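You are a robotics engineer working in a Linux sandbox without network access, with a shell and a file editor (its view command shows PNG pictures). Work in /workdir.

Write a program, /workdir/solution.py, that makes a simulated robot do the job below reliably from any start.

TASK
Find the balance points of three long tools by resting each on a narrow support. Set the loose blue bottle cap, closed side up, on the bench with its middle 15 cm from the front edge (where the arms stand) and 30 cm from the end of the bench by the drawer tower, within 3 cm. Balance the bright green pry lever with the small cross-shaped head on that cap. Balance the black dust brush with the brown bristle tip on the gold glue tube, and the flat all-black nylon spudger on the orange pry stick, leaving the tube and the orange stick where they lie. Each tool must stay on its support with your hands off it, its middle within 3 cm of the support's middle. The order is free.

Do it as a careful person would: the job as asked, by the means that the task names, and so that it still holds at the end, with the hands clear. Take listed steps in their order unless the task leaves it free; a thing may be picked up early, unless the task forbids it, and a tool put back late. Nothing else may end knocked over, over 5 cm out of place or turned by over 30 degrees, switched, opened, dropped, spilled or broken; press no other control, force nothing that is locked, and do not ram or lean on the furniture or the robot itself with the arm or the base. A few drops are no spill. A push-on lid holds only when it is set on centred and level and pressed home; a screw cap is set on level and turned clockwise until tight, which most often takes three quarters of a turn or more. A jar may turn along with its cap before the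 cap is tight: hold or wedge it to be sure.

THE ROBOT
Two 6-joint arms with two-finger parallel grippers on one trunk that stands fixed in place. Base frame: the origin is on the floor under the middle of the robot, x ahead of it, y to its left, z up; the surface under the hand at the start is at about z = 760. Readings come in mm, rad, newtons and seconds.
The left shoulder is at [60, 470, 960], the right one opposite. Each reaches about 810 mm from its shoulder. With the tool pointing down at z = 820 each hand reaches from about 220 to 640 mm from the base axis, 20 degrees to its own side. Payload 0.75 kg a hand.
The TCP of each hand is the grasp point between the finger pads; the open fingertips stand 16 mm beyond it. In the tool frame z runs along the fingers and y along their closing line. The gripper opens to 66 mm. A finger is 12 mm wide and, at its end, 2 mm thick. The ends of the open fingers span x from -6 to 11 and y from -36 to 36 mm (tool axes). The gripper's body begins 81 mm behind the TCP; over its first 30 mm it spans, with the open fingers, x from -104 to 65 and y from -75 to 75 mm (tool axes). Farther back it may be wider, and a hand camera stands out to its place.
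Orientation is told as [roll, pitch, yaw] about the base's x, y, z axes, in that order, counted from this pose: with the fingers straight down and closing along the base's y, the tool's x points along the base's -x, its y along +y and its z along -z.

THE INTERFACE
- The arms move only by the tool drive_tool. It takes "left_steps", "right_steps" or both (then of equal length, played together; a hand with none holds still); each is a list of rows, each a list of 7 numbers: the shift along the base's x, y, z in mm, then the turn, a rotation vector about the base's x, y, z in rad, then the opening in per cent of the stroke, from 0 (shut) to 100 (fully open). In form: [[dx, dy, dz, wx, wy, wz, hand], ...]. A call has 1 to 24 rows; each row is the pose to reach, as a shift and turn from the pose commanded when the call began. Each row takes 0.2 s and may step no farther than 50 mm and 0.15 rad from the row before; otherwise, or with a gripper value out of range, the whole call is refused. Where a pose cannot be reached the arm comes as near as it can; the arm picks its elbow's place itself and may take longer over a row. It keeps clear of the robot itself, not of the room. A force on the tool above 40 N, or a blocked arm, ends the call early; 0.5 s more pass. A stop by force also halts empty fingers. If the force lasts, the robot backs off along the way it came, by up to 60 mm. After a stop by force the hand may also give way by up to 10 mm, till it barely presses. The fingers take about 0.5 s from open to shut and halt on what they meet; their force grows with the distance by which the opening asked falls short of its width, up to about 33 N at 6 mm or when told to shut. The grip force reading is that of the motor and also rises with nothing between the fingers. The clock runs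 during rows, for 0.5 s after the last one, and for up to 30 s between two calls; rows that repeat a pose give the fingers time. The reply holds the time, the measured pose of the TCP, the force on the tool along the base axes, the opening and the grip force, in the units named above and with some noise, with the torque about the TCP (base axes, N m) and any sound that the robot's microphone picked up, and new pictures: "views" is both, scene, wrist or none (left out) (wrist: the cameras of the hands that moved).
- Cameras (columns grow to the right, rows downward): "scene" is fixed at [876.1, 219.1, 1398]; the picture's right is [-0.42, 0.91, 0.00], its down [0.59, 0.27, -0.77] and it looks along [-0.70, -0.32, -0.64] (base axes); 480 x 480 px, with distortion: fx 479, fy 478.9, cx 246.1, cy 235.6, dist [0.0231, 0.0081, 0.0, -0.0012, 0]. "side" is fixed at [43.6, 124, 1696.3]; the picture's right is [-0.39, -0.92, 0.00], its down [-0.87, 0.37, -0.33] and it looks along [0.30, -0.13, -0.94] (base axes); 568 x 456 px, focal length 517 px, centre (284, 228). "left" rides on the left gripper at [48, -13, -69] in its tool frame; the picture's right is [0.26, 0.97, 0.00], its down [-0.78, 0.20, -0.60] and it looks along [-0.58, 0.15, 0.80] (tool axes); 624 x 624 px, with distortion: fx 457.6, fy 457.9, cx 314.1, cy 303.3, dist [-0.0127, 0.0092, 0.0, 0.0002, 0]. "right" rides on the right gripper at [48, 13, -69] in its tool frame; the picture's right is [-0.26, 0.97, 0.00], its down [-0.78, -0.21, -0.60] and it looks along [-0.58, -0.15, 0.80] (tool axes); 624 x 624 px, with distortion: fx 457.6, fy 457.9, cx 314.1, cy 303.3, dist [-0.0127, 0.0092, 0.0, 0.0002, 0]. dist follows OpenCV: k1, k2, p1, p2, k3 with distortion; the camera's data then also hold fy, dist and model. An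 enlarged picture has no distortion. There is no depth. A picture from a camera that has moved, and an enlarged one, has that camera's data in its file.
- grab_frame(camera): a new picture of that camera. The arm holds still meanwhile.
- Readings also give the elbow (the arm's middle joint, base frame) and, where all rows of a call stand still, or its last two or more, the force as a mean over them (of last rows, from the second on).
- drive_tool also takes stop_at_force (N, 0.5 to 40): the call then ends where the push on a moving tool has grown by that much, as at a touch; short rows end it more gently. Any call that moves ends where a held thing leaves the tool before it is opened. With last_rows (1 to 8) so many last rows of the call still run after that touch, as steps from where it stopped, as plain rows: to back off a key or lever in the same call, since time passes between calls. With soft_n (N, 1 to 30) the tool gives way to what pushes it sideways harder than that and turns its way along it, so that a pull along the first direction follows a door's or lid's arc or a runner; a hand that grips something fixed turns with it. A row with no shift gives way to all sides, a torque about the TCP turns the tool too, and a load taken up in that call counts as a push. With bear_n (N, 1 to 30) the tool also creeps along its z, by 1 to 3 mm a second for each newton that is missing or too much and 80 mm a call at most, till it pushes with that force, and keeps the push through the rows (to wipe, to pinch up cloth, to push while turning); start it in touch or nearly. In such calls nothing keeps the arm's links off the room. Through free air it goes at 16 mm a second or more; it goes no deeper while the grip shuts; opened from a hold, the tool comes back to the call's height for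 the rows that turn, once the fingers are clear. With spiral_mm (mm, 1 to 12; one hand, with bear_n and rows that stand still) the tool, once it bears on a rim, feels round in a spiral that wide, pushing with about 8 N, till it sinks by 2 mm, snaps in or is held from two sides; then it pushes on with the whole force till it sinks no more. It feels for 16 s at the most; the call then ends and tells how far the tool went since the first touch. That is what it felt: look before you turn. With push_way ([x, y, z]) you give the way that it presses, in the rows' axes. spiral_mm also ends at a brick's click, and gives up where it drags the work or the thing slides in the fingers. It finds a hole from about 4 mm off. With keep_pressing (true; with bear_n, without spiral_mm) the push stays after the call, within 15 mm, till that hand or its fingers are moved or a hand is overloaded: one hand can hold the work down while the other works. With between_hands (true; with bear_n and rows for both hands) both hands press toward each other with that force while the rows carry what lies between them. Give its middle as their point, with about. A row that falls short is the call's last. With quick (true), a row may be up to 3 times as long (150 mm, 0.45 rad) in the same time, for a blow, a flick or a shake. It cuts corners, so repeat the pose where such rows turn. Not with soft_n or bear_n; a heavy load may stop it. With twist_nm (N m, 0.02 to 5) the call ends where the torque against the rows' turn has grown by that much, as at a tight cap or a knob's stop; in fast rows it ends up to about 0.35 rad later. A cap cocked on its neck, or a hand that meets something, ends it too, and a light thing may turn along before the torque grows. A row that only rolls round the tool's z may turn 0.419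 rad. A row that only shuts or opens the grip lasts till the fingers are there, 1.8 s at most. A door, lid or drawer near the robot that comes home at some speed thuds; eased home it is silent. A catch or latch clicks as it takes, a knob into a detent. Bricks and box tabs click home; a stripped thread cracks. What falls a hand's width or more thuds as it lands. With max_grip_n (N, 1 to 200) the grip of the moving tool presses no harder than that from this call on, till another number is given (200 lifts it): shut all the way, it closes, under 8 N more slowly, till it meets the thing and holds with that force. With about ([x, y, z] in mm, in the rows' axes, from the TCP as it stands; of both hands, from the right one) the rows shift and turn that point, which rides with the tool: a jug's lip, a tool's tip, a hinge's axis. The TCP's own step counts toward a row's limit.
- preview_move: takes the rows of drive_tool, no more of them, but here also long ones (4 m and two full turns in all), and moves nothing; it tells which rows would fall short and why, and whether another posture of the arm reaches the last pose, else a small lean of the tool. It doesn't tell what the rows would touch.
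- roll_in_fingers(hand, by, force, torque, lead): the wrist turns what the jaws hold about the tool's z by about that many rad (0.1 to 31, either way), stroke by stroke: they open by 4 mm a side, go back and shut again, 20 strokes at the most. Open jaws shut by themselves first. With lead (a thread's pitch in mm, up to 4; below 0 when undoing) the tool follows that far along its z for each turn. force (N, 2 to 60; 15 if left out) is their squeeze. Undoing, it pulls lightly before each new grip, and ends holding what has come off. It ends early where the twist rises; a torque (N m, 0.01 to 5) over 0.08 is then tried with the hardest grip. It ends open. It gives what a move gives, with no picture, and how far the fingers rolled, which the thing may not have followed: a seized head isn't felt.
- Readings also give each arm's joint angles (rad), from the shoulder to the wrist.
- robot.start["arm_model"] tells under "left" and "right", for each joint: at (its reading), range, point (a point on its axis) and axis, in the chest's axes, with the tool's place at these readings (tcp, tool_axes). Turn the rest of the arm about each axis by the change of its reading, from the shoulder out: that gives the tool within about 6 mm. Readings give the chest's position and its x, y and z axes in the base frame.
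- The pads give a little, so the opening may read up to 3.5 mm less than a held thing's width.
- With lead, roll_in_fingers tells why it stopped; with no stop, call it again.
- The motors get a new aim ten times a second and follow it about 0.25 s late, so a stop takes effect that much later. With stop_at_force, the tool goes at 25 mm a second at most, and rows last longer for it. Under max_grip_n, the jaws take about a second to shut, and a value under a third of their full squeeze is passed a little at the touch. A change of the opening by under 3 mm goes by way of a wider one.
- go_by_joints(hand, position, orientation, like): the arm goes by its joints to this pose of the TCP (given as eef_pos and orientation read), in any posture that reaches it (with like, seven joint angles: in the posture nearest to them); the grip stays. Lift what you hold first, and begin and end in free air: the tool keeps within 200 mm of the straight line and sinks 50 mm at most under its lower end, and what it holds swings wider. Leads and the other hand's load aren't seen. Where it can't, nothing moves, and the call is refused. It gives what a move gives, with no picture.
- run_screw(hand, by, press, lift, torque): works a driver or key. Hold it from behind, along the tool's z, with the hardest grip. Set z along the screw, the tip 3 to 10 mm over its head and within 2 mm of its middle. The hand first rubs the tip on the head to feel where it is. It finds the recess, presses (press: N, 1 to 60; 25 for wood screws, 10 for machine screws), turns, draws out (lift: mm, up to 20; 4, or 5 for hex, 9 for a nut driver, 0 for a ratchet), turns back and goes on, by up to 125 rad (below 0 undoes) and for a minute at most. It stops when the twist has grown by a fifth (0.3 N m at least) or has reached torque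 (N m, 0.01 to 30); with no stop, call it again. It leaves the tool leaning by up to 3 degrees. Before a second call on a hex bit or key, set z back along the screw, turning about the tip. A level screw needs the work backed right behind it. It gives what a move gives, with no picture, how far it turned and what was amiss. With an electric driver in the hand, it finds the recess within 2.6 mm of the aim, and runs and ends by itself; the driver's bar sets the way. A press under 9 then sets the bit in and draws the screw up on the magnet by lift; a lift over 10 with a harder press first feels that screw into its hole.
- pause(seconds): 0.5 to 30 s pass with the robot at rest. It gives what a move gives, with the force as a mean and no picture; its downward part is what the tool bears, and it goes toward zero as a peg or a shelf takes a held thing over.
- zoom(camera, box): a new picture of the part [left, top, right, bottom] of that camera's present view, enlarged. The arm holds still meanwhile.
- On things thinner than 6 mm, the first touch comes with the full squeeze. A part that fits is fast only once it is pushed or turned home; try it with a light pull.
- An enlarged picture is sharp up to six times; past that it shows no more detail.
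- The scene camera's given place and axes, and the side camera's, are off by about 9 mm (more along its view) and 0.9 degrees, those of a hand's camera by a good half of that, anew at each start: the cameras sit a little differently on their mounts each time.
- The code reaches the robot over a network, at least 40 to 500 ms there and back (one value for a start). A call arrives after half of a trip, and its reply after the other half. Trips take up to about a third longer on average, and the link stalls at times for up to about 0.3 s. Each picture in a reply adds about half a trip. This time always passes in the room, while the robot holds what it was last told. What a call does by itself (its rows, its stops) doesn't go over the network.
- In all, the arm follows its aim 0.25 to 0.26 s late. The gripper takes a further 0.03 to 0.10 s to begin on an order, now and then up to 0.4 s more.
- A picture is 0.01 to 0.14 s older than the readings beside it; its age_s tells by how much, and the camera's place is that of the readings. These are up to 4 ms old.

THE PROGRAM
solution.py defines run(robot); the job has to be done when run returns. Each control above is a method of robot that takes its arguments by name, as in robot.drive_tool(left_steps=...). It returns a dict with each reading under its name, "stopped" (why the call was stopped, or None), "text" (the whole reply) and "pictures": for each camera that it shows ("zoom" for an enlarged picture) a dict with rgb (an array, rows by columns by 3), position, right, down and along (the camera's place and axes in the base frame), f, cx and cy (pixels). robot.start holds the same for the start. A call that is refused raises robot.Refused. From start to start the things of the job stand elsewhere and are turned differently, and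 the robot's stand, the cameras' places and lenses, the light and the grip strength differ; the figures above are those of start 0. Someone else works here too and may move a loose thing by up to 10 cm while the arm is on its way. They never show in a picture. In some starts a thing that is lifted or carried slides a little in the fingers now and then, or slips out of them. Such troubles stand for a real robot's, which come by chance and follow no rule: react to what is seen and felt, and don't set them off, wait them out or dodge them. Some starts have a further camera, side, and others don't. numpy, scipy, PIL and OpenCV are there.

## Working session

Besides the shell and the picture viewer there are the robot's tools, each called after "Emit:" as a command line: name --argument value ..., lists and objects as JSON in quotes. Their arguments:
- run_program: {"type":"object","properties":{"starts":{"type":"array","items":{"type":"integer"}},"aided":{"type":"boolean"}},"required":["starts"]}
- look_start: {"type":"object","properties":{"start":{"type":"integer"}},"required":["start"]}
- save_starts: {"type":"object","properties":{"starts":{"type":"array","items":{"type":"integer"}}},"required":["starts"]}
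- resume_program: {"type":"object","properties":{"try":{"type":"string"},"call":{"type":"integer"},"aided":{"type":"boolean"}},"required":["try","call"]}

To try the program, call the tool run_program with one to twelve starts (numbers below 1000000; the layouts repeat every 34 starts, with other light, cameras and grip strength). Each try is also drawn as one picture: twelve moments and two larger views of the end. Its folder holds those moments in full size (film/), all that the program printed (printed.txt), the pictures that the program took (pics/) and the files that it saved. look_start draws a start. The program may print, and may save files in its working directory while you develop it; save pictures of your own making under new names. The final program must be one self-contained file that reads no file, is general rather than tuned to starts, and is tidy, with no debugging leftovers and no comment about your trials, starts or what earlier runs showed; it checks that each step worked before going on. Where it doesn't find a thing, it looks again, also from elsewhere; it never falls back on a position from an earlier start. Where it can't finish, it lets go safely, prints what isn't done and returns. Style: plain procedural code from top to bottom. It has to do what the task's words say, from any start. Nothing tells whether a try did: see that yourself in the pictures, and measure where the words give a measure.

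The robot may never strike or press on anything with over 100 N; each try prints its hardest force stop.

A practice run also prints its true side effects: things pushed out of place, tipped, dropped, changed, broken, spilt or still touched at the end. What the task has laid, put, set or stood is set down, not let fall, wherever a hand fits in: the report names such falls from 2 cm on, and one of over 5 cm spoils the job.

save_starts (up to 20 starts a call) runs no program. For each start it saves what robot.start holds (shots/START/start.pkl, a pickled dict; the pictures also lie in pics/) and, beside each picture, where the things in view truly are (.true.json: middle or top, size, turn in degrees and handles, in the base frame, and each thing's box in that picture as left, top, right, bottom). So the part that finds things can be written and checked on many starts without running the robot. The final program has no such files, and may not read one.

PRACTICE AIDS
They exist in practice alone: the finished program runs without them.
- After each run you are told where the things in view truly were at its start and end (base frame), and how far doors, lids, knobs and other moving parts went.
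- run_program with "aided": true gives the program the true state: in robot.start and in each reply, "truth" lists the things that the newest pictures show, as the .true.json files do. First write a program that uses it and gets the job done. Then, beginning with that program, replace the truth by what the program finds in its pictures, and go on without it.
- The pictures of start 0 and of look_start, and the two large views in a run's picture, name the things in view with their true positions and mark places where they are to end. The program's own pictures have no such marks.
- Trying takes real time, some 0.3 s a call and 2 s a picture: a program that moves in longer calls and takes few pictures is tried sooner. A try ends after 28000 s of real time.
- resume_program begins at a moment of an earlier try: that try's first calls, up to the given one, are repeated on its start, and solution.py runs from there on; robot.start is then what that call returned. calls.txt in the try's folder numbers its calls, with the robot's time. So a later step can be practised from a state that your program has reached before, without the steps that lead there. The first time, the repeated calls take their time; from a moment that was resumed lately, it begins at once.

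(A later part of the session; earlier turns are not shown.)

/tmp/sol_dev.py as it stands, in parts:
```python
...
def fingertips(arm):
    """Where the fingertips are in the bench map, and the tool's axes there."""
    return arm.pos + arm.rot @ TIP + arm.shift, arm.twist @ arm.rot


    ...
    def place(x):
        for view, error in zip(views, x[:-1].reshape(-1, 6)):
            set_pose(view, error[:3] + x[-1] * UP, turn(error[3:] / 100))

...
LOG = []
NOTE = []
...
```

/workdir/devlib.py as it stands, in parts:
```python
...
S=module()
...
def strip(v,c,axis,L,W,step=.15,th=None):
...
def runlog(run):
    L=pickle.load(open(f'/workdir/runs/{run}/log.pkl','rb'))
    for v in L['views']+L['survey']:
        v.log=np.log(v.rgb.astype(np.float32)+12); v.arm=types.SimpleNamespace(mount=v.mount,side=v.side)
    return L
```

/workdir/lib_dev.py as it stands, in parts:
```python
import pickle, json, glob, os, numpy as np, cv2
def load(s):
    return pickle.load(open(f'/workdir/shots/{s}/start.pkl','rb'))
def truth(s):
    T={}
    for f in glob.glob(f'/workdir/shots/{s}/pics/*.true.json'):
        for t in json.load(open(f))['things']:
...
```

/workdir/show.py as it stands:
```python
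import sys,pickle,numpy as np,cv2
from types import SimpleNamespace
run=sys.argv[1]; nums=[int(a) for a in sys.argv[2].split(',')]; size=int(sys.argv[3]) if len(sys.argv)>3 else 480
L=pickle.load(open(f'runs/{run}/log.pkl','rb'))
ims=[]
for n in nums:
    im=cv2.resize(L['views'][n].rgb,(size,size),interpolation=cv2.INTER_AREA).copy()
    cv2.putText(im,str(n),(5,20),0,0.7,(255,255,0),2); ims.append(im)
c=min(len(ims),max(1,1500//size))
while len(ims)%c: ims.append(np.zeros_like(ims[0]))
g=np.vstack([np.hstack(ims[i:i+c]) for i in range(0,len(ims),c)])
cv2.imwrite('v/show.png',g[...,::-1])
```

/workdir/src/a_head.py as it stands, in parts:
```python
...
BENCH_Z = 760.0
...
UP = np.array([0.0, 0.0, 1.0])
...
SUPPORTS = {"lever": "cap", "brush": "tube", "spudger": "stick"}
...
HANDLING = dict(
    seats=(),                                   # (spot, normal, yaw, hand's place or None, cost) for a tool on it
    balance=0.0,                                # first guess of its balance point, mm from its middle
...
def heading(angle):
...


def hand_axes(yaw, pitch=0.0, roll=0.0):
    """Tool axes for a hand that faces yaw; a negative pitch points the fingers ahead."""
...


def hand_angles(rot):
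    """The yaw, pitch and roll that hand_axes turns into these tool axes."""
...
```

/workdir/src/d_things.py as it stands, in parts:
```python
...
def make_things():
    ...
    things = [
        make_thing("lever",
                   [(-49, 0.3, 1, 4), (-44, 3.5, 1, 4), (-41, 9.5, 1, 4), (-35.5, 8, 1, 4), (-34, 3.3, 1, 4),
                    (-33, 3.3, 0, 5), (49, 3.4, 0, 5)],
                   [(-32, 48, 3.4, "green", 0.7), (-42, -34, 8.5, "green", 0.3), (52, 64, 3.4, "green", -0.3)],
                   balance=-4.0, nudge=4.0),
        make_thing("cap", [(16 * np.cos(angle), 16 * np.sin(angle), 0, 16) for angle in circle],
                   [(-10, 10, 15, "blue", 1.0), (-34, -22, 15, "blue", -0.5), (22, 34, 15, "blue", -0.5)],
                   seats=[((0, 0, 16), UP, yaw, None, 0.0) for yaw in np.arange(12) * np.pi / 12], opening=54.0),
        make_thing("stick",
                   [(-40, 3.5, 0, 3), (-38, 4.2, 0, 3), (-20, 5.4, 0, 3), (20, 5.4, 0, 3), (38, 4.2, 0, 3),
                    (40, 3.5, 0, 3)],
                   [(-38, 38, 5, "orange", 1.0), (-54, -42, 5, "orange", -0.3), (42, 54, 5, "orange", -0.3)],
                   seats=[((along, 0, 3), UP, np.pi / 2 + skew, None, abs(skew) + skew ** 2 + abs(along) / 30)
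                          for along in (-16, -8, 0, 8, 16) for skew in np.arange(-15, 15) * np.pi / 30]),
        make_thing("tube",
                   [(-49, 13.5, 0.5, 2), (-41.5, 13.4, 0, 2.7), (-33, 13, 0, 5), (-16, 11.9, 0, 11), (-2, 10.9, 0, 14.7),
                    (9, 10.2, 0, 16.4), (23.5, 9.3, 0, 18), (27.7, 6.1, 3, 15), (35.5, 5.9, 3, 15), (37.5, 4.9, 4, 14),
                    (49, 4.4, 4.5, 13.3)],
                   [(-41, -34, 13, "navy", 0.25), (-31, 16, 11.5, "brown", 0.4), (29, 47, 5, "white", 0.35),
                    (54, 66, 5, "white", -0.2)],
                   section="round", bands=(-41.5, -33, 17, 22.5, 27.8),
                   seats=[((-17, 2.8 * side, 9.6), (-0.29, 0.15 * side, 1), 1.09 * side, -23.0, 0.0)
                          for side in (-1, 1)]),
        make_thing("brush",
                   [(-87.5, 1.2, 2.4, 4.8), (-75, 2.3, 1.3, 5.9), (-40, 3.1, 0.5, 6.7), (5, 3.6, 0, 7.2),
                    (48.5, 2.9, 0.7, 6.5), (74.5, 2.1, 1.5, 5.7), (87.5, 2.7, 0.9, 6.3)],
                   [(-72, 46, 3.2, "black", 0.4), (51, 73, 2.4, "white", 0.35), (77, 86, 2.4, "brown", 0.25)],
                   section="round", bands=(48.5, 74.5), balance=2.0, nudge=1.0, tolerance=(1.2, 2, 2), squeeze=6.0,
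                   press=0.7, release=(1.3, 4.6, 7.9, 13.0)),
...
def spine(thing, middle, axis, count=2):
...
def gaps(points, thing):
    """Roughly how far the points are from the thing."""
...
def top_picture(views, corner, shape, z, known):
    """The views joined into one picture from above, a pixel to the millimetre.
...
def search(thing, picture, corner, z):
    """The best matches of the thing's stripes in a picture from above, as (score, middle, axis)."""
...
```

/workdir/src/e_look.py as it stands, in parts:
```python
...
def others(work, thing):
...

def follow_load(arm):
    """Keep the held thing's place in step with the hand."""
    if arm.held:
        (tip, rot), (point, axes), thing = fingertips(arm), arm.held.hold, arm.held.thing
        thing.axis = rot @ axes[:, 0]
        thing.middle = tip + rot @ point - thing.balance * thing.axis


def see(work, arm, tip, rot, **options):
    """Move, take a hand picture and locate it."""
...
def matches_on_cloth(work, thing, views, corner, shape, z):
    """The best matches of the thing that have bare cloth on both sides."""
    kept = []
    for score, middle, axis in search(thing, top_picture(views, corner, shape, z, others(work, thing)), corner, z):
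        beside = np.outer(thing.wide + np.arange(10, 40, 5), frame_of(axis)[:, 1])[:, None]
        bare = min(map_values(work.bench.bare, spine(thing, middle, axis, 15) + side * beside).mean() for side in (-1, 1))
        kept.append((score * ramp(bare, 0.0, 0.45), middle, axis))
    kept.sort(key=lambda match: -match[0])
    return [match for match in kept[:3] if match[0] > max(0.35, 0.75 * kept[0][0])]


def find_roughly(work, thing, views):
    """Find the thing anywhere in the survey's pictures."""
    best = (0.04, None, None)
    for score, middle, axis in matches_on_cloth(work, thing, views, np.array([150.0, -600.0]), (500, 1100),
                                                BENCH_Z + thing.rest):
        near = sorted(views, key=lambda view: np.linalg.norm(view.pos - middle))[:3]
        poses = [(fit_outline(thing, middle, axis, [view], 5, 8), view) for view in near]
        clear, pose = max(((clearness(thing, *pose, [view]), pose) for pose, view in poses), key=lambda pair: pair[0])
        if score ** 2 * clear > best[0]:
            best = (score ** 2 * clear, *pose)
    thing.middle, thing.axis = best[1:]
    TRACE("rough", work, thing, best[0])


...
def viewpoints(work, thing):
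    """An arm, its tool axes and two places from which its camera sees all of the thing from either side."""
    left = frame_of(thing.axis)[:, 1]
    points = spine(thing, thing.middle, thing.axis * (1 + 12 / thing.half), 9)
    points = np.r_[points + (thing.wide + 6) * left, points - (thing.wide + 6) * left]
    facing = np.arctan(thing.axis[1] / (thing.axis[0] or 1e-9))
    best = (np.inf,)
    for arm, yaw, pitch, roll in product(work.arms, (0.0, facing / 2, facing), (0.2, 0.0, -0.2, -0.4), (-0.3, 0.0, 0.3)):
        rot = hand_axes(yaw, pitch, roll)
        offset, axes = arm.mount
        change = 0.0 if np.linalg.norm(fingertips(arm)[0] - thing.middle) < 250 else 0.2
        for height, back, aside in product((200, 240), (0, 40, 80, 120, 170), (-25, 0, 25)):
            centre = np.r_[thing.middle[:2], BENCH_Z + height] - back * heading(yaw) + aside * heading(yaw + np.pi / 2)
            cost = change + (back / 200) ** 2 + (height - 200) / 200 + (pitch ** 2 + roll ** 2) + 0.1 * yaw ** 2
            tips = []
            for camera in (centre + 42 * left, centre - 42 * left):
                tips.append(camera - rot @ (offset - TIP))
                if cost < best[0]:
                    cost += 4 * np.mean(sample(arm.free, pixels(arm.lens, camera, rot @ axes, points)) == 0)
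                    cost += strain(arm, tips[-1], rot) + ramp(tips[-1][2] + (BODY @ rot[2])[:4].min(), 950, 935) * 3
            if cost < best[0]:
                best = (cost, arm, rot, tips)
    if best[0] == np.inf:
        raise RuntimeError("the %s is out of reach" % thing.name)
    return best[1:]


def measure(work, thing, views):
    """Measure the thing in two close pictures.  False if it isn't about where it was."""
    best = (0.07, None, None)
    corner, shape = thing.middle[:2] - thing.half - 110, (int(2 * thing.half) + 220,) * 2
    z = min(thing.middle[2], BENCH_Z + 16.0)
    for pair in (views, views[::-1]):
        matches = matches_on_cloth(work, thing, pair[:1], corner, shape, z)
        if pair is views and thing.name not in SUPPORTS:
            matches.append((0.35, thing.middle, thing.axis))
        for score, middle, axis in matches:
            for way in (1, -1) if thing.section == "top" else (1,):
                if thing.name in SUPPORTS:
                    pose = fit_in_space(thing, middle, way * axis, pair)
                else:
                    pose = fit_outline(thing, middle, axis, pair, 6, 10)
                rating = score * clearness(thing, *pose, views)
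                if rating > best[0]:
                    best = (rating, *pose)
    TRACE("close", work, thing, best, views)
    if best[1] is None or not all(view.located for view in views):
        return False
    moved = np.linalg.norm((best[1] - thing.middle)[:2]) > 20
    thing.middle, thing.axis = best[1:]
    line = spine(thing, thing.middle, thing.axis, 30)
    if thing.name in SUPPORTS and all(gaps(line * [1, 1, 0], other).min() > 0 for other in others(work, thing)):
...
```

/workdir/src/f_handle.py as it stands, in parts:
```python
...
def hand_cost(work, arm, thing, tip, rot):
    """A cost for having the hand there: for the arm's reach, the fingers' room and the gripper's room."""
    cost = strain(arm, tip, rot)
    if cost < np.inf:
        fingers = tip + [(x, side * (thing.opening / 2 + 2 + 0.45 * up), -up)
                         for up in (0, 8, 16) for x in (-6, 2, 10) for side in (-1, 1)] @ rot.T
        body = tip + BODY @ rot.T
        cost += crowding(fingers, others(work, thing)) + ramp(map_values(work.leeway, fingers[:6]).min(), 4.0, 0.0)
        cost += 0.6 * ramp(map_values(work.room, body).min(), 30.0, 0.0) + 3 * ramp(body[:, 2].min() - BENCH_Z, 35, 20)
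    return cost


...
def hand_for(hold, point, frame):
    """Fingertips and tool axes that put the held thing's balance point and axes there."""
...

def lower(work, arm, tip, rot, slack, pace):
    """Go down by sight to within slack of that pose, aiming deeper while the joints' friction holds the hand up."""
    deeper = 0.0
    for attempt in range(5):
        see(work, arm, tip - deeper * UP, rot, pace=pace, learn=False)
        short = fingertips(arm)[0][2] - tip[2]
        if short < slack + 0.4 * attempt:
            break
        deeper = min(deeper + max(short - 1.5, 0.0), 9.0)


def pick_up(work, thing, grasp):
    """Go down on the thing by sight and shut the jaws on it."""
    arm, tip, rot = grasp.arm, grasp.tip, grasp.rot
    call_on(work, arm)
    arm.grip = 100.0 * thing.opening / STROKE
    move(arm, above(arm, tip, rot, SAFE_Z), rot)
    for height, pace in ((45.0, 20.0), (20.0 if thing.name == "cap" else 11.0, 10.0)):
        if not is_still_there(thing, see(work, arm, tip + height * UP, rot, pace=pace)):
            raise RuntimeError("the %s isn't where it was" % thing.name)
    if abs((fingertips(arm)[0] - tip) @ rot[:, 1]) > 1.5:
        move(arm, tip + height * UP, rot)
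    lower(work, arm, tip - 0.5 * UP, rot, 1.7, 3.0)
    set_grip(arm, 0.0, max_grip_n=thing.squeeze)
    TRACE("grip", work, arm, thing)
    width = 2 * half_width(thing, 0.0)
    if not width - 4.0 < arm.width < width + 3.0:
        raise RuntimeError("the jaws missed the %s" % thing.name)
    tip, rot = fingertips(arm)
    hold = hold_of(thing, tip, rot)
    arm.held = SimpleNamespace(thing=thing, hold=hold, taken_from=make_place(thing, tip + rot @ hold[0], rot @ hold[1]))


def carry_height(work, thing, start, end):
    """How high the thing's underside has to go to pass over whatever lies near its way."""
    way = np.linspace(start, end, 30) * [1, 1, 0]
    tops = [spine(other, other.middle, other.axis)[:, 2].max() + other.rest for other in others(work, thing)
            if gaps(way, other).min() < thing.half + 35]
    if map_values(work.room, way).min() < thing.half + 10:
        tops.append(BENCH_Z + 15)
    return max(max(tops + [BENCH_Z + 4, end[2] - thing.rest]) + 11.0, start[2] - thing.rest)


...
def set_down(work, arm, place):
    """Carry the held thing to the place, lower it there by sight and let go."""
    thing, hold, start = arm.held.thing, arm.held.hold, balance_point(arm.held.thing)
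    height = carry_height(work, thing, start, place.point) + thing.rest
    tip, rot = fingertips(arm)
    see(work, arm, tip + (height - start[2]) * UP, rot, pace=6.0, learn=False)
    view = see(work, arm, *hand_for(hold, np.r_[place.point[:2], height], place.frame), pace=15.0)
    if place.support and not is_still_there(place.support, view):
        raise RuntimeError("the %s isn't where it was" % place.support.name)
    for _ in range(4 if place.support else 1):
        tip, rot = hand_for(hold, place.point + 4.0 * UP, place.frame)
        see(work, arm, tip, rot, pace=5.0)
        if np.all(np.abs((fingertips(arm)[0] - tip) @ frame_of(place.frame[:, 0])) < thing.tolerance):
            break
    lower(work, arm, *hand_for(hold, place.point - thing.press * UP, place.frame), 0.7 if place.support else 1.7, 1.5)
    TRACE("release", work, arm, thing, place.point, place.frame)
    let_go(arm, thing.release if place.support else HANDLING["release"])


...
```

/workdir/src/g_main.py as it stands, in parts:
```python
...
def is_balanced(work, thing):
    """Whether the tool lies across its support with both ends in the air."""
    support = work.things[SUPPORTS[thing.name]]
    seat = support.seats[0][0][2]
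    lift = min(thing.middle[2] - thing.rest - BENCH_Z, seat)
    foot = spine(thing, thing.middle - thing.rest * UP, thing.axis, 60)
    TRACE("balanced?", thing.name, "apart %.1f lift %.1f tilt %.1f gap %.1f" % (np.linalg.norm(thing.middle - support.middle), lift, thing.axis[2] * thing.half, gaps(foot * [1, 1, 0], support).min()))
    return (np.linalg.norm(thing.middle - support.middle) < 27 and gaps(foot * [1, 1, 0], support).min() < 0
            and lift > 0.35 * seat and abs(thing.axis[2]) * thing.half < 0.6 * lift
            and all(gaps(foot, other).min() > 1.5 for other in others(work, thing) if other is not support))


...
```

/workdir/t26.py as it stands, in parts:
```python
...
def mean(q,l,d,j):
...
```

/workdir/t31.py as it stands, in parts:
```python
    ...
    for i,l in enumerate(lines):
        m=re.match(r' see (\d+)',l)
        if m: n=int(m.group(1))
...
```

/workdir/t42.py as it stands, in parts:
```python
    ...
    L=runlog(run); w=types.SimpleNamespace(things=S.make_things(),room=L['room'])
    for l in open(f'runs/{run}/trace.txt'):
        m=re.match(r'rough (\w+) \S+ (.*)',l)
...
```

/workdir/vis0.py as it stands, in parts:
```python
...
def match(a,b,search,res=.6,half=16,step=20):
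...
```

View /workdir/v/show.png

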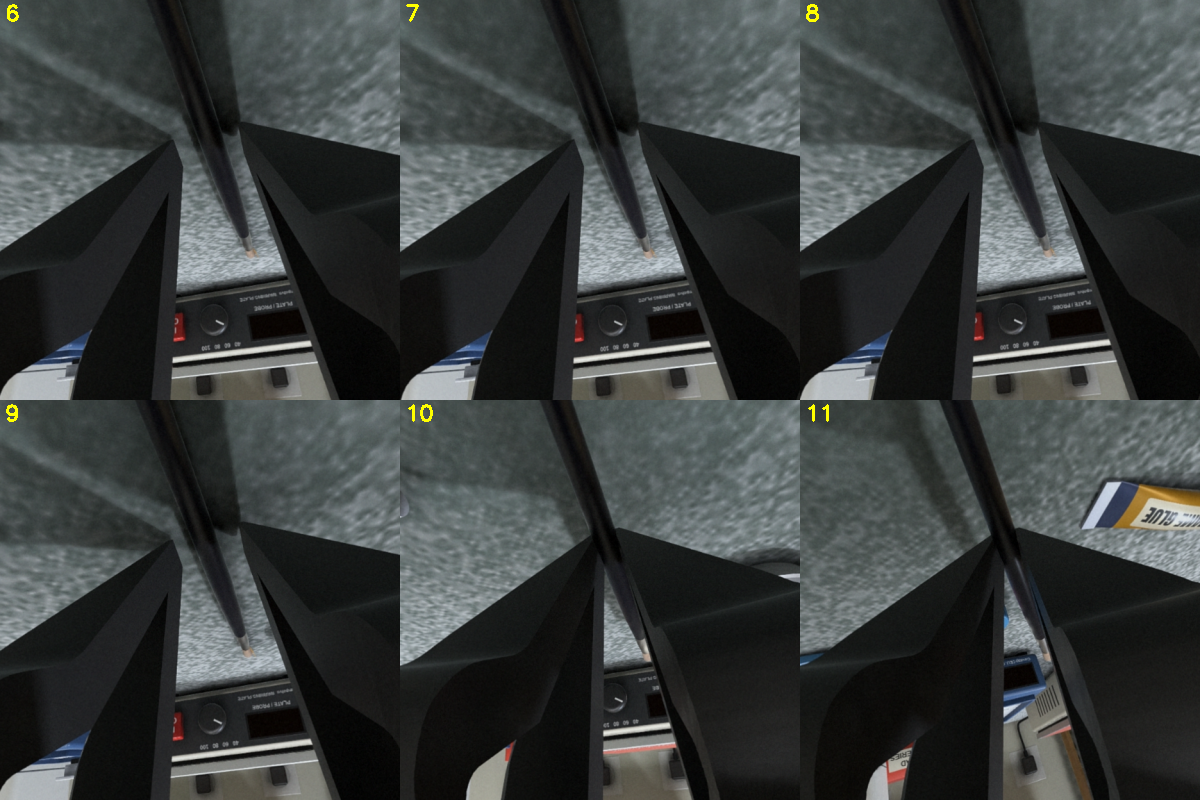

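```bash
cd /workdir && python - <<'E'
import glob,re,numpy as np
R={};Z={}
for f in sorted(glob.glob('runs/02[123]_*/trace.txt')):
    if '140' in f: continue
    for l in open(f):
        m=re.match(r'(close|rough) (\w+) ([\d.]+) (.*)',l)
        if m:
            R.setdefault(m.group(1)+' '+m.group(2),[]).append(float(m.group(3)))
            p=eval(m.group(4))
            if m.group(1)=='close' and p: Z.setdefault(m.group(2),[]).append(p[0][2]-abs(p[3]))
for k in sorted(R): v=np.sort(R[k]); print(k,len(v),v[:8].tolist(),'med',np.median(v))
for k in Z: print(k,'low end',np.sort(Z[k])[:5].round(1))
E
grep -vE "^ see|^plan|still .* 0\.[2-9]" runs/023_start133/trace.txt | grep -iE "brush|tube" | cut -c1-130
```

```text
close brush 117 [0.22, 0.28, 0.29, 0.3, 0.31, 0.31, 0.31, 0.31] med 0.36
close cap 176 [0.12, 0.13, 0.13, 0.13, 0.14, 0.17, 0.17, 0.18] med 0.38
close lever 92 [0.37, 0.38, 0.38, 0.38, 0.38, 0.38, 0.38, 0.39] med 0.48
close spudger 106 [0.28, 0.29, 0.29, 0.3, 0.3, 0.31, 0.32, 0.32] med 0.6
close stick 106 [0.24, 0.26, 0.28, 0.28, 0.29, 0.29, 0.33, 0.33] med 0.46
close tube 110 [0.08, 0.08, 0.09, 0.09, 0.09, 0.09, 0.09, 0.1] med 0.19
rough brush 27 [0.19, 0.19, 0.27, 0.29, 0.29, 0.3, 0.31, 0.31] med 0.35
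rough cap 27 [0.22, 0.24, 0.24, 0.24, 0.25, 0.26, 0.27, 0.27] med 0.29
rough lever 27 [0.37, 0.4, 0.4, 0.41, 0.41, 0.41, 0.42, 0.43] med 0.44
rough spudger 27 [0.14, 0.16, 0.18, 0.19, 0.19, 0.2, 0.2, 0.2] med 0.24
rough stick 27 [0.31, 0.33, 0.37, 0.38, 0.39, 0.49, 0.52, 0.53] med 0.62
rough tube 27 [0.09, 0.14, 0.15, 0.16, 0.16, 0.17, 0.17, 0.18] med 0.23
brush low end [2.7 3.3 3.3 3.4 3.6]
tube low end [9. 9. 9. 9. 9.]
spudger low end [1.1 1.3 1.4 2.  2.1]
stick low end [1.5 1.5 1.5 1.5 1.5]
cap low end [7.4 7.4 7.4 7.4 7.4]
lever low end [0.3 0.4 0.5 0.5 0.7]
rough tube 0.18 ([445.0, -40.7, 769.0], 89.5)
rough brush 0.27 ([542.8, 59.6, 763.6], -0.2)
close brush 0.29 ([541.9, 59.5, 4.9], -0.2, 'tilt', -0.5)
close tube 0.26 ([444.7, -40.7, 9.0], 89.6, 'tilt', 0.0)
balanced? brush apart 140.3 lift 0.0 tilt 0.0 gap 51.6
grip brush 5.3 [506.4, 59.7, 763.6]
release brush off [0.2, 0.5, 0.6] slope -0.3 hand [-0.5  -0.43  0.2 ]
close brush 0.43 ([355.3, -88.6, 4.5], -28.8, 'tilt', -0.1)
close tube 0.26 ([444.7, -40.7, 9.0], 89.5, 'tilt', 0.0)
balanced? brush apart 101.1 lift 0.0 tilt 0.0 gap 26.5
grip brush 6.2 [378.5, -101.3, 761.6]
release brush off [-0.5, 0.8, 0.1] slope -0.2 hand [-0.49  0.15  0.32]
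close brush 0.46 ([420.6, -87.1, 4.4], -28.4, 'tilt', -0.4)
close brush 0.46 ([420.4, -87.1, 4.6], -28.5, 'tilt', 0.1)
close tube 0.26 ([445.6, -39.5, 9.0], 90.1, 'tilt', 0.0)
balanced? brush apart 53.9 lift 0.0 tilt 0.0 gap 3.5
grip brush 6.5 [402.2, -77.1, 760.7]
release brush off [1.7, 2.6, 1.5] slope 0.3 hand [-0.5  -0.    0.21]
close brush 0.43 ([390.1, -114.7, 4.4], -28.8, 'tilt', -0.4)
close tube 0.26 ([445.5, -39.5, 9.0], 90.3, 'tilt', 0.0)
balanced? brush apart 93.4 lift 0.0 tilt 0.0 gap 32.6
grip brush 6.2 [373.1, -103.9, 761.7]
release brush off [-1.2, 0.9, -0.3] slope -0.3 hand [ 0.49 -0.15  0.32]
close brush 0.33 ([447.4, -58.0, 13.5], 28.2, 'tilt', -0.8)
close tube 0.09 ([445.9, -39.2, 9.0], 89.9, 'tilt', 0.0)
balanced? brush apart 19.3 lift 9.6 tilt -0.8 gap -12.0
close brush 0.32 ([446.4, -58.6, 13.3], 28.3, 'tilt', -0.3)
close tube 0.09 ([441.8, -39.2, 9.0], 84.0, 'tilt', 0.0)
balanced? brush apart 20.3 lift 9.6 tilt -0.3 gap -11.9
```

```bash
cd /workdir && grep -B9 -A8 "STOPPED" runs/023_start140/trace.txt | grep -v TEXT | cut -c1-190; n=$(grep -B1 "close spudger 0.15 (\[587" runs/023_start140/trace.txt | head -1 | awk '{print $2}'); echo $n; python show.py 023_start140 $((n-2)),$((n-1)),$n 500
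```

```text
 see 193 left ok aim [500.0, 306.7, 11.0] err [-1.0, -0.8, -1.0] [0.1, 0.4, 0.0] shift [6.2, 4.5, 1.3] [-1.2, 0.2, 3.7] w 18.7 F [-7.5, 3.2, 0.6]
  still brush 0.47 [0.0, 1.3, -0.0] shown 0.35
 see 194 left ok aim [500.0, 306.7, -0.5] err [2.9, -1.1, 5.6] [0.0, -0.4, 0.0] shift [6.1, 4.7, 1.2] [-1.0, 0.4, 3.7] w 18.5 F [2.1, -1.8, 8.0]
 see 195 left ok aim [500.0, 306.7, -4.6] err [3.3, -1.2, 9.7] [0.1, -0.9, 0.1] shift [5.9, 4.6, 1.2] [-1.1, 0.3, 3.7] w 17.5 F [-9.9, 4.3, 13.3]
 see 196 left ok aim [500.0, 306.7, -8.7] err [3.4, -1.1, 13.7] [-0.2, -0.9, 0.0] shift [5.9, 4.7, 1.4] [-1.1, 0.4, 3.8] w 17.3 F [2.2, -0.5, 17.5]
 see 197 left ok aim [500.0, 306.7, -9.5] err [3.6, -1.1, 14.5] [-0.3, -1.1, 0.1] shift [6.0, 4.7, 1.4] [-1.1, 0.4, 3.7] w 16.8 F [-3.7, -0.1, 19.4]
 see 198 left ok aim [500.0, 306.7, -9.5] err [3.8, -1.2, 14.5] [-0.2, -0.8, 0.3] shift [6.0, 4.8, 1.4] [-1.0, 0.3, 3.7] w 16.6 F [-14.7, 7.3, 19.6]
grip brush 15.6 [504.4, 305.8, 765.1]
TROUBLE the jaws missed the brush
STOPPED 882.7 stopped in row 1 (left hand): the force on the tool passed its limit at 40 N (the readings are from after the stop); the commanded pose is now the measured one
 see 199 left ok aim [443.4, 211.5, 148.6] err [3.8, -6.1, 4.2] [0.5, -2.2, 0.1] shift [6.7, -4.4, 6.7] [-1.8, 0.3, 3.3] w 65.5 F [4.9, -2.4, -1.4]
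 see 200 left ok aim [527.3, 209.2, 148.6] err [2.3, 2.1, -2.6] [-0.1, 0.0, 0.1] shift [8.7, -3.5, 6.6] [-1.8, 0.2, 3.2] w 65.5 F [-18.7, 8.7, -2.5]
close brush 0.22 ([472.0, 266.0, 3.8], -93.7, 'tilt', 2.8)
53
```

View /workdir/v/show.png

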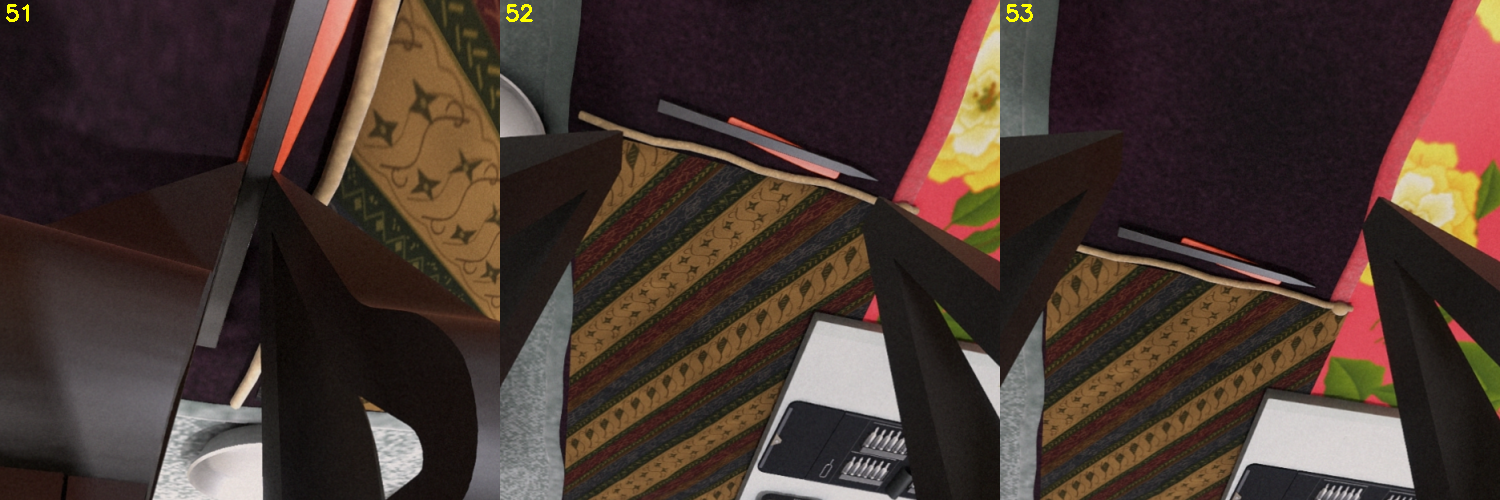

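```bash
cd /workdir && python - <<'E'
def sub(p,a,b):
    s=open(p).read(); assert s.count(a)==1,(p,a,s.count(a)); open(p,'w').write(s.replace(a,b))
p='src/f_handle.py'
s=open(p).read(); i=s.index('def lower('); j=s.index('def pick_up(')
s=s[:i]+'''def press_on(work, arm, tip, rot, slack, pace):
    """Go up or down by sight to within slack of that pose, aiming past it while friction holds the hand back."""
    way, past = np.sign(tip[2] - fingertips(arm)[0][2]), 0.0
    for attempt in range(5):
        see(work, arm, tip + way * past * UP, rot, pace=pace, learn=way > 0 and attempt == 0)
        short = way * (tip[2] - fingertips(arm)[0][2])
        if short < slack + 0.4 * attempt or -way * arm.force[2] > 9.0 + 9.0 * way:
            break
        past = min(past + max(short - 1.5, 0.0), 9.0)


'''+s[j:]
s=s.replace("or -way * arm.force[2] > 9.0 + 9.0 * way:","or (way < 0 and arm.force[2] > 9.0):")
s=s.replace("    lower(work","    press_on(work")
open(p,'w').write(s)
sub(p,'''    see(work, arm, tip + (height - start[2]) * UP, rot, pace=6.0, learn=False)
    view = see(work, arm, *hand_for(hold, np.r_[place.point[:2], height], place.frame), pace=15.0)
''','''    tip = tip + (height - start[2]) * UP
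    press_on(work, arm, tip, rot, 4.0, 6.0)
    end, end_rot = hand_for(hold, np.r_[place.point[:2], height], place.frame)
    angles, swing = hand_angles(rot), hand_angles(end_rot) - hand_angles(rot)
    legs = int(np.linalg.norm(end - tip) / 130 + abs(swing[0]) / 1.5) + 1
    for part in np.arange(1, legs + 1) / legs:
        view = see(work, arm, tip + part * (end - tip), hand_axes(*(angles + part * swing)), pace=15.0)
''')
sub(p,"end[2] - thing.rest]) + 11.0, start[2] - thing.rest)","end[2] - thing.rest]) + 19.0, start[2] - thing.rest)")
sub(p,"tops + [BENCH_Z + 4,","tops + [BENCH_Z + 2,")
sub(p,'''        fingers = tip + [(x, side * (thing.opening / 2 + 2 + 0.45 * up), -up)
                         for up in (0, 8, 16) for x in (-6, 2, 10) for side in (-1, 1)] @ rot.T''','''        fingers = tip + [(x * (6 + 0.3 * up), side * (spread + 0.45 * up), -up) for up, spread, x, side
                         in product((0, 8, 16), (4, thing.opening / 2 + 2), (-1, 0, 1), (-1, 1))] @ rot.T''')
sub(p,"fingers[:6]","fingers[:12]")
p='src/a_head.py'
sub(p,'''    seats=(),  ''','''    rating=0.18,                                # the least that a close match has to rate
    seats=(),  ''')
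p='src/d_things.py'
sub(p,"for yaw in np.arange(12) * np.pi / 12], opening=54.0),","for yaw in np.arange(12) * np.pi / 12],\n                   rating=0.1, opening=54.0),")
sub(p,"for skew in np.arange(-15, 15) * np.pi / 30]),","for skew in np.arange(-15, 15) * np.pi / 30],\n                   rating=0.15),")
sub(p,'''section="round", bands=(-41.5, -33, 17, 22.5, 27.8),''','''section="round", bands=(-41.5, -33, 17, 22.5, 27.8), rating=0.075,''')
p='src/e_look.py'
sub(p,'''    kept = []
    for score, middle, axis in search(thing, top_picture(views, corner, shape, z, others(work, thing)), corner, z):
''','''    kept = []
    for score, middle, axis in search(thing, top_picture(views, corner, shape, z, strangers(work, thing)), corner, z):
''')
sub(p,'''def follow_load(''','''def strangers(work, thing):
    """The other things, but for the one that it rests on or carries in the end."""
    return [other for other in others(work, thing) if not {(thing.name, other.name), (other.name, thing.name)} & SUPPORTS.items()]


def follow_load(''')
sub(p,'''def find_roughly(''','''def is_possible(work, thing, middle, axis):
    """Whether the thing could lie there: on or just above the bench, and not in the place of another."""
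    line = spine(thing, middle, axis, 20)
    return (line[:, 2].min() > BENCH_Z + thing.rest - 4 and middle[2] < BENCH_Z + thing.rest + 25
            and all(np.mean(gaps(line * [1, 1, 0], other) < 6) < 0.6 for other in strangers(work, thing)))


def find_roughly(''')
sub(p,"        if score ** 2 * clear > best[0]:","        if score ** 2 * clear > best[0] and is_possible(work, thing, *pose):")
sub(p,"    best = (0.07, None, None)\n","    best = (thing.rating, None, None)\n")
sub(p,'''        if pair is views and thing.name not in SUPPORTS:
            matches.append((0.35, thing.middle, thing.axis))
        for score, middle, axis in matches:''','''        for score, middle, axis in matches + [(0.4, thing.middle, thing.axis)] * (pair is views):''')
sub(p,'''        matches = matches_on_cloth(work, thing, pair[:1], corner, shape, z)
''','''        matches = matches_on_cloth(work, thing, pair[:1], corner, shape, z)
''')
sub(p,"                if rating > best[0]:","                if rating > best[0] and is_possible(work, thing, *pose):")
sub(p,'''    if best[0] == np.inf:
        raise RuntimeError("the %s is out of reach" % thing.name)
''','''    if best[0] == np.inf:
        thing.middle = None
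        raise RuntimeError("the %s is out of reach" % thing.name)
''')
E
cat > t44.py <<'E'
# replay the close looks of a run with the present code
from devlib import *
import types,sys,re
def replay(run,only=None,upto=10**9):
    L=runlog(run); V=L['views']
    w=types.SimpleNamespace(things=S.make_things(),bench=types.SimpleNamespace(bare=np.unpackbits(L['bare']).reshape(1200,2800).astype(bool)))
    n=-1
    for l in open(f'runs/{run}/trace.txt'):
        m=re.match(r' see (\d+)',l)
        if m: n=int(m.group(1))
        if n>upto: break
        m=re.match(r'rough (\w+) \S+ (\(.*)',l)
        if m and w.things[m.group(1)].middle is None:
            c,a=eval(m.group(2)); t=w.things[m.group(1)]; t.middle=np.array(c); t.axis=S.heading(np.radians(a))
        m=re.match(r'release (\w+)',l)
        if m:
            v=V[n]; t=w.things[m.group(1)]; p,ax=v.held[1]; t.axis=v.tool@ax[:,0]; t.middle=v.tip+v.tool@p-t.balance*t.axis
        m=re.match(r'close (\w+) (\S+) (.*)',l)
        if m:
            t=w.things[m.group(1)]; S.LOG.append(V[n]); S.NOTE.clear(); ok=S.measure(w,t,V[n-1:n+1])
            yield n,l.strip(),S.NOTE[-1],ok
if __name__=='__main__':
    for n,old,new,ok in replay(sys.argv[1],upto=int(sys.argv[2])): print(n,old,'=>',new[6:],ok)
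E
python t44.py 023_start140 55
```

```text
1 close brush 0.37 ([450.9, 14.4, 5.0], -0.2, 'tilt', -0.5) => brush 0.37 ([450.8, 14.4, 5.0], -0.2, 'tilt', -0.5) True
3 close tube 0.21 ([398.0, -93.3, 9.0], 89.6, 'tilt', 0.0) => tube 0.21 ([398.0, -93.3, 9.0], 89.6, 'tilt', 0.0) True
16 close brush 0.36 ([401.3, -205.7, 4.5], 29.1, 'tilt', -0.6) => brush 0.36 ([401.3, -205.7, 4.5], 29.1, 'tilt', -0.6) True
18 close tube 0.22 ([396.0, -122.2, 9.0], 91.8, 'tilt', 0.0) => tube 0.22 ([396.0, -122.2, 9.0], 91.7, 'tilt', 0.0) False
20 close tube 0.21 ([396.0, -122.2, 9.0], 91.8, 'tilt', 0.0) => tube 0.21 ([396.0, -122.2, 9.0], 91.8, 'tilt', 0.0) True
35 close brush 0.34 ([390.8, -142.5, 13.3], -22.9, 'tilt', -0.6) => brush 0.36 ([390.8, -142.5, 13.3], -22.9, 'tilt', -0.6) True
35 close tube 0.10 ([393.1, -122.0, 9.0], 87.0, 'tilt', 0.0) => tube 0.11 ([393.1, -122.0, 9.0], 86.8, 'tilt', 0.0) True
37 close spudger 0.31 ([281.7, 72.2, 4.0], 0.1, 'tilt', 0.3) => spudger 0.31 ([281.7, 72.2, 4.0], 0.1, 'tilt', 0.3) False
39 close spudger 0.31 ([282.2, 72.1, 3.6], -0.0, 'tilt', 0.2) => spudger 0.31 ([282.2, 72.1, 3.5], -0.1, 'tilt', 0.4) True
41 close stick 0.59 ([488.8, 260.0, 1.5], 79.9, 'tilt', 0.0) => stick 0.59 ([488.9, 260.0, 1.5], 80.0, 'tilt', 0.0) True
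53 close spudger 0.15 ([587.8, 252.5, 36.4], 157.2, 'tilt', 20.0) => spudger 0.65 ([487.3, 249.1, 3.9], -94.3, 'tilt', -0.1) True
55 close spudger 0.17 ([557.5, 288.2, 28.9], 143.8, 'tilt', -2.1) => spudger 0.18 None False
```

```bash
cd /workdir && python - <<'E'
def sub(p,a,b):
    s=open(p).read(); assert s.count(a)==1,(p,a,s.count(a)); open(p,'w').write(s.replace(a,b))
p='src/g_main.py'
sub(p,"    lift = min(thing.middle[2] - thing.rest - BENCH_Z, seat)\n","    lift = thing.middle[2] - thing.rest - BENCH_Z\n")
sub(p,'''gaps(foot * [1, 1, 0], support).min() < 0
            and lift > 0.35 * seat and abs(thing.axis[2]) * thing.half < 0.6 * lift''','''gaps(foot * [1, 1, 0], support).min() < -2
            and lift > 0.6 * seat - 1.5 and abs(thing.axis[2]) * thing.half < 0.6 * seat''')
E
cat > t45.py <<'E'
from t44 import *
import multiprocessing as mp
def job(run):
    cv2.setNumThreads(1); out=[]; k=0
    for n,old,new,ok in replay(run,upto=125):
        k+=1
        a,b=eval(old.split(' ',3)[3]),eval(new.split(' ',3)[3])
        if (a is None)!=(b is None) or (a and (np.linalg.norm(np.subtract(a[0],b[0]))>1.5 or (abs((a[1]-b[1]+180)%360-180)>2 and 'cap' not in old))): out.append(f'{run} {n} {old} => {new}')
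    return k,out
if __name__=='__main__':
    runs=[d[5:] for d in sorted(glob.glob('runs/02[23]_*')) if not d.endswith(('140','106','115'))]
    with mp.Pool(4) as P: R=P.map(job,runs)
    print(sum(r[0] for r in R)); print('\n'.join(x for r in R for x in r[1]))
E
nproc; time python t45.py 2>&1 | cut -c1-190 | head -40; grep -c LOST runs/02[23]*/trace.txt | grep -v ":0"; grep -n LOST runs/023_start140/trace.txt | cut -c1-150
```

```text
2
Still running in the background as job /tmp/bash_jobs.1000/5cb98a7428d4 (pid 7046).
```

```bash
cd /workdir; cat /tmp/bash_jobs.1000/5cb98a7428d4/stdout | tail -30; cat /tmp/bash_jobs.1000/5cb98a7428d4/rc; wc -l src/*.py; cat mk.sh
```

```text
2
   80 src/a_head.py
  148 src/b_arm.py
  259 src/c_cam.py
  261 src/d_things.py
  232 src/e_look.py
  238 src/f_handle.py
  132 src/g_main.py
   48 src/y_trace.py
   66 src/z_brush.py
   49 src/z_data.py
   35 src/z_first.py
   22 src/z_id.py
   30 src/z_id2.py
   19 src/z_main.py
   40 src/z_probe.py
   21 src/z_survey_test.py
 1680 total
#!/bin/bash
cd /workdir; cat src/[a-y]_*.py src/$1 > solution.py; python -c "import ast;ast.parse(open('solution.py').read())"cat: /tmp/bash_jobs.1000/5cb98a7428d4/rc: No such file or directory
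```

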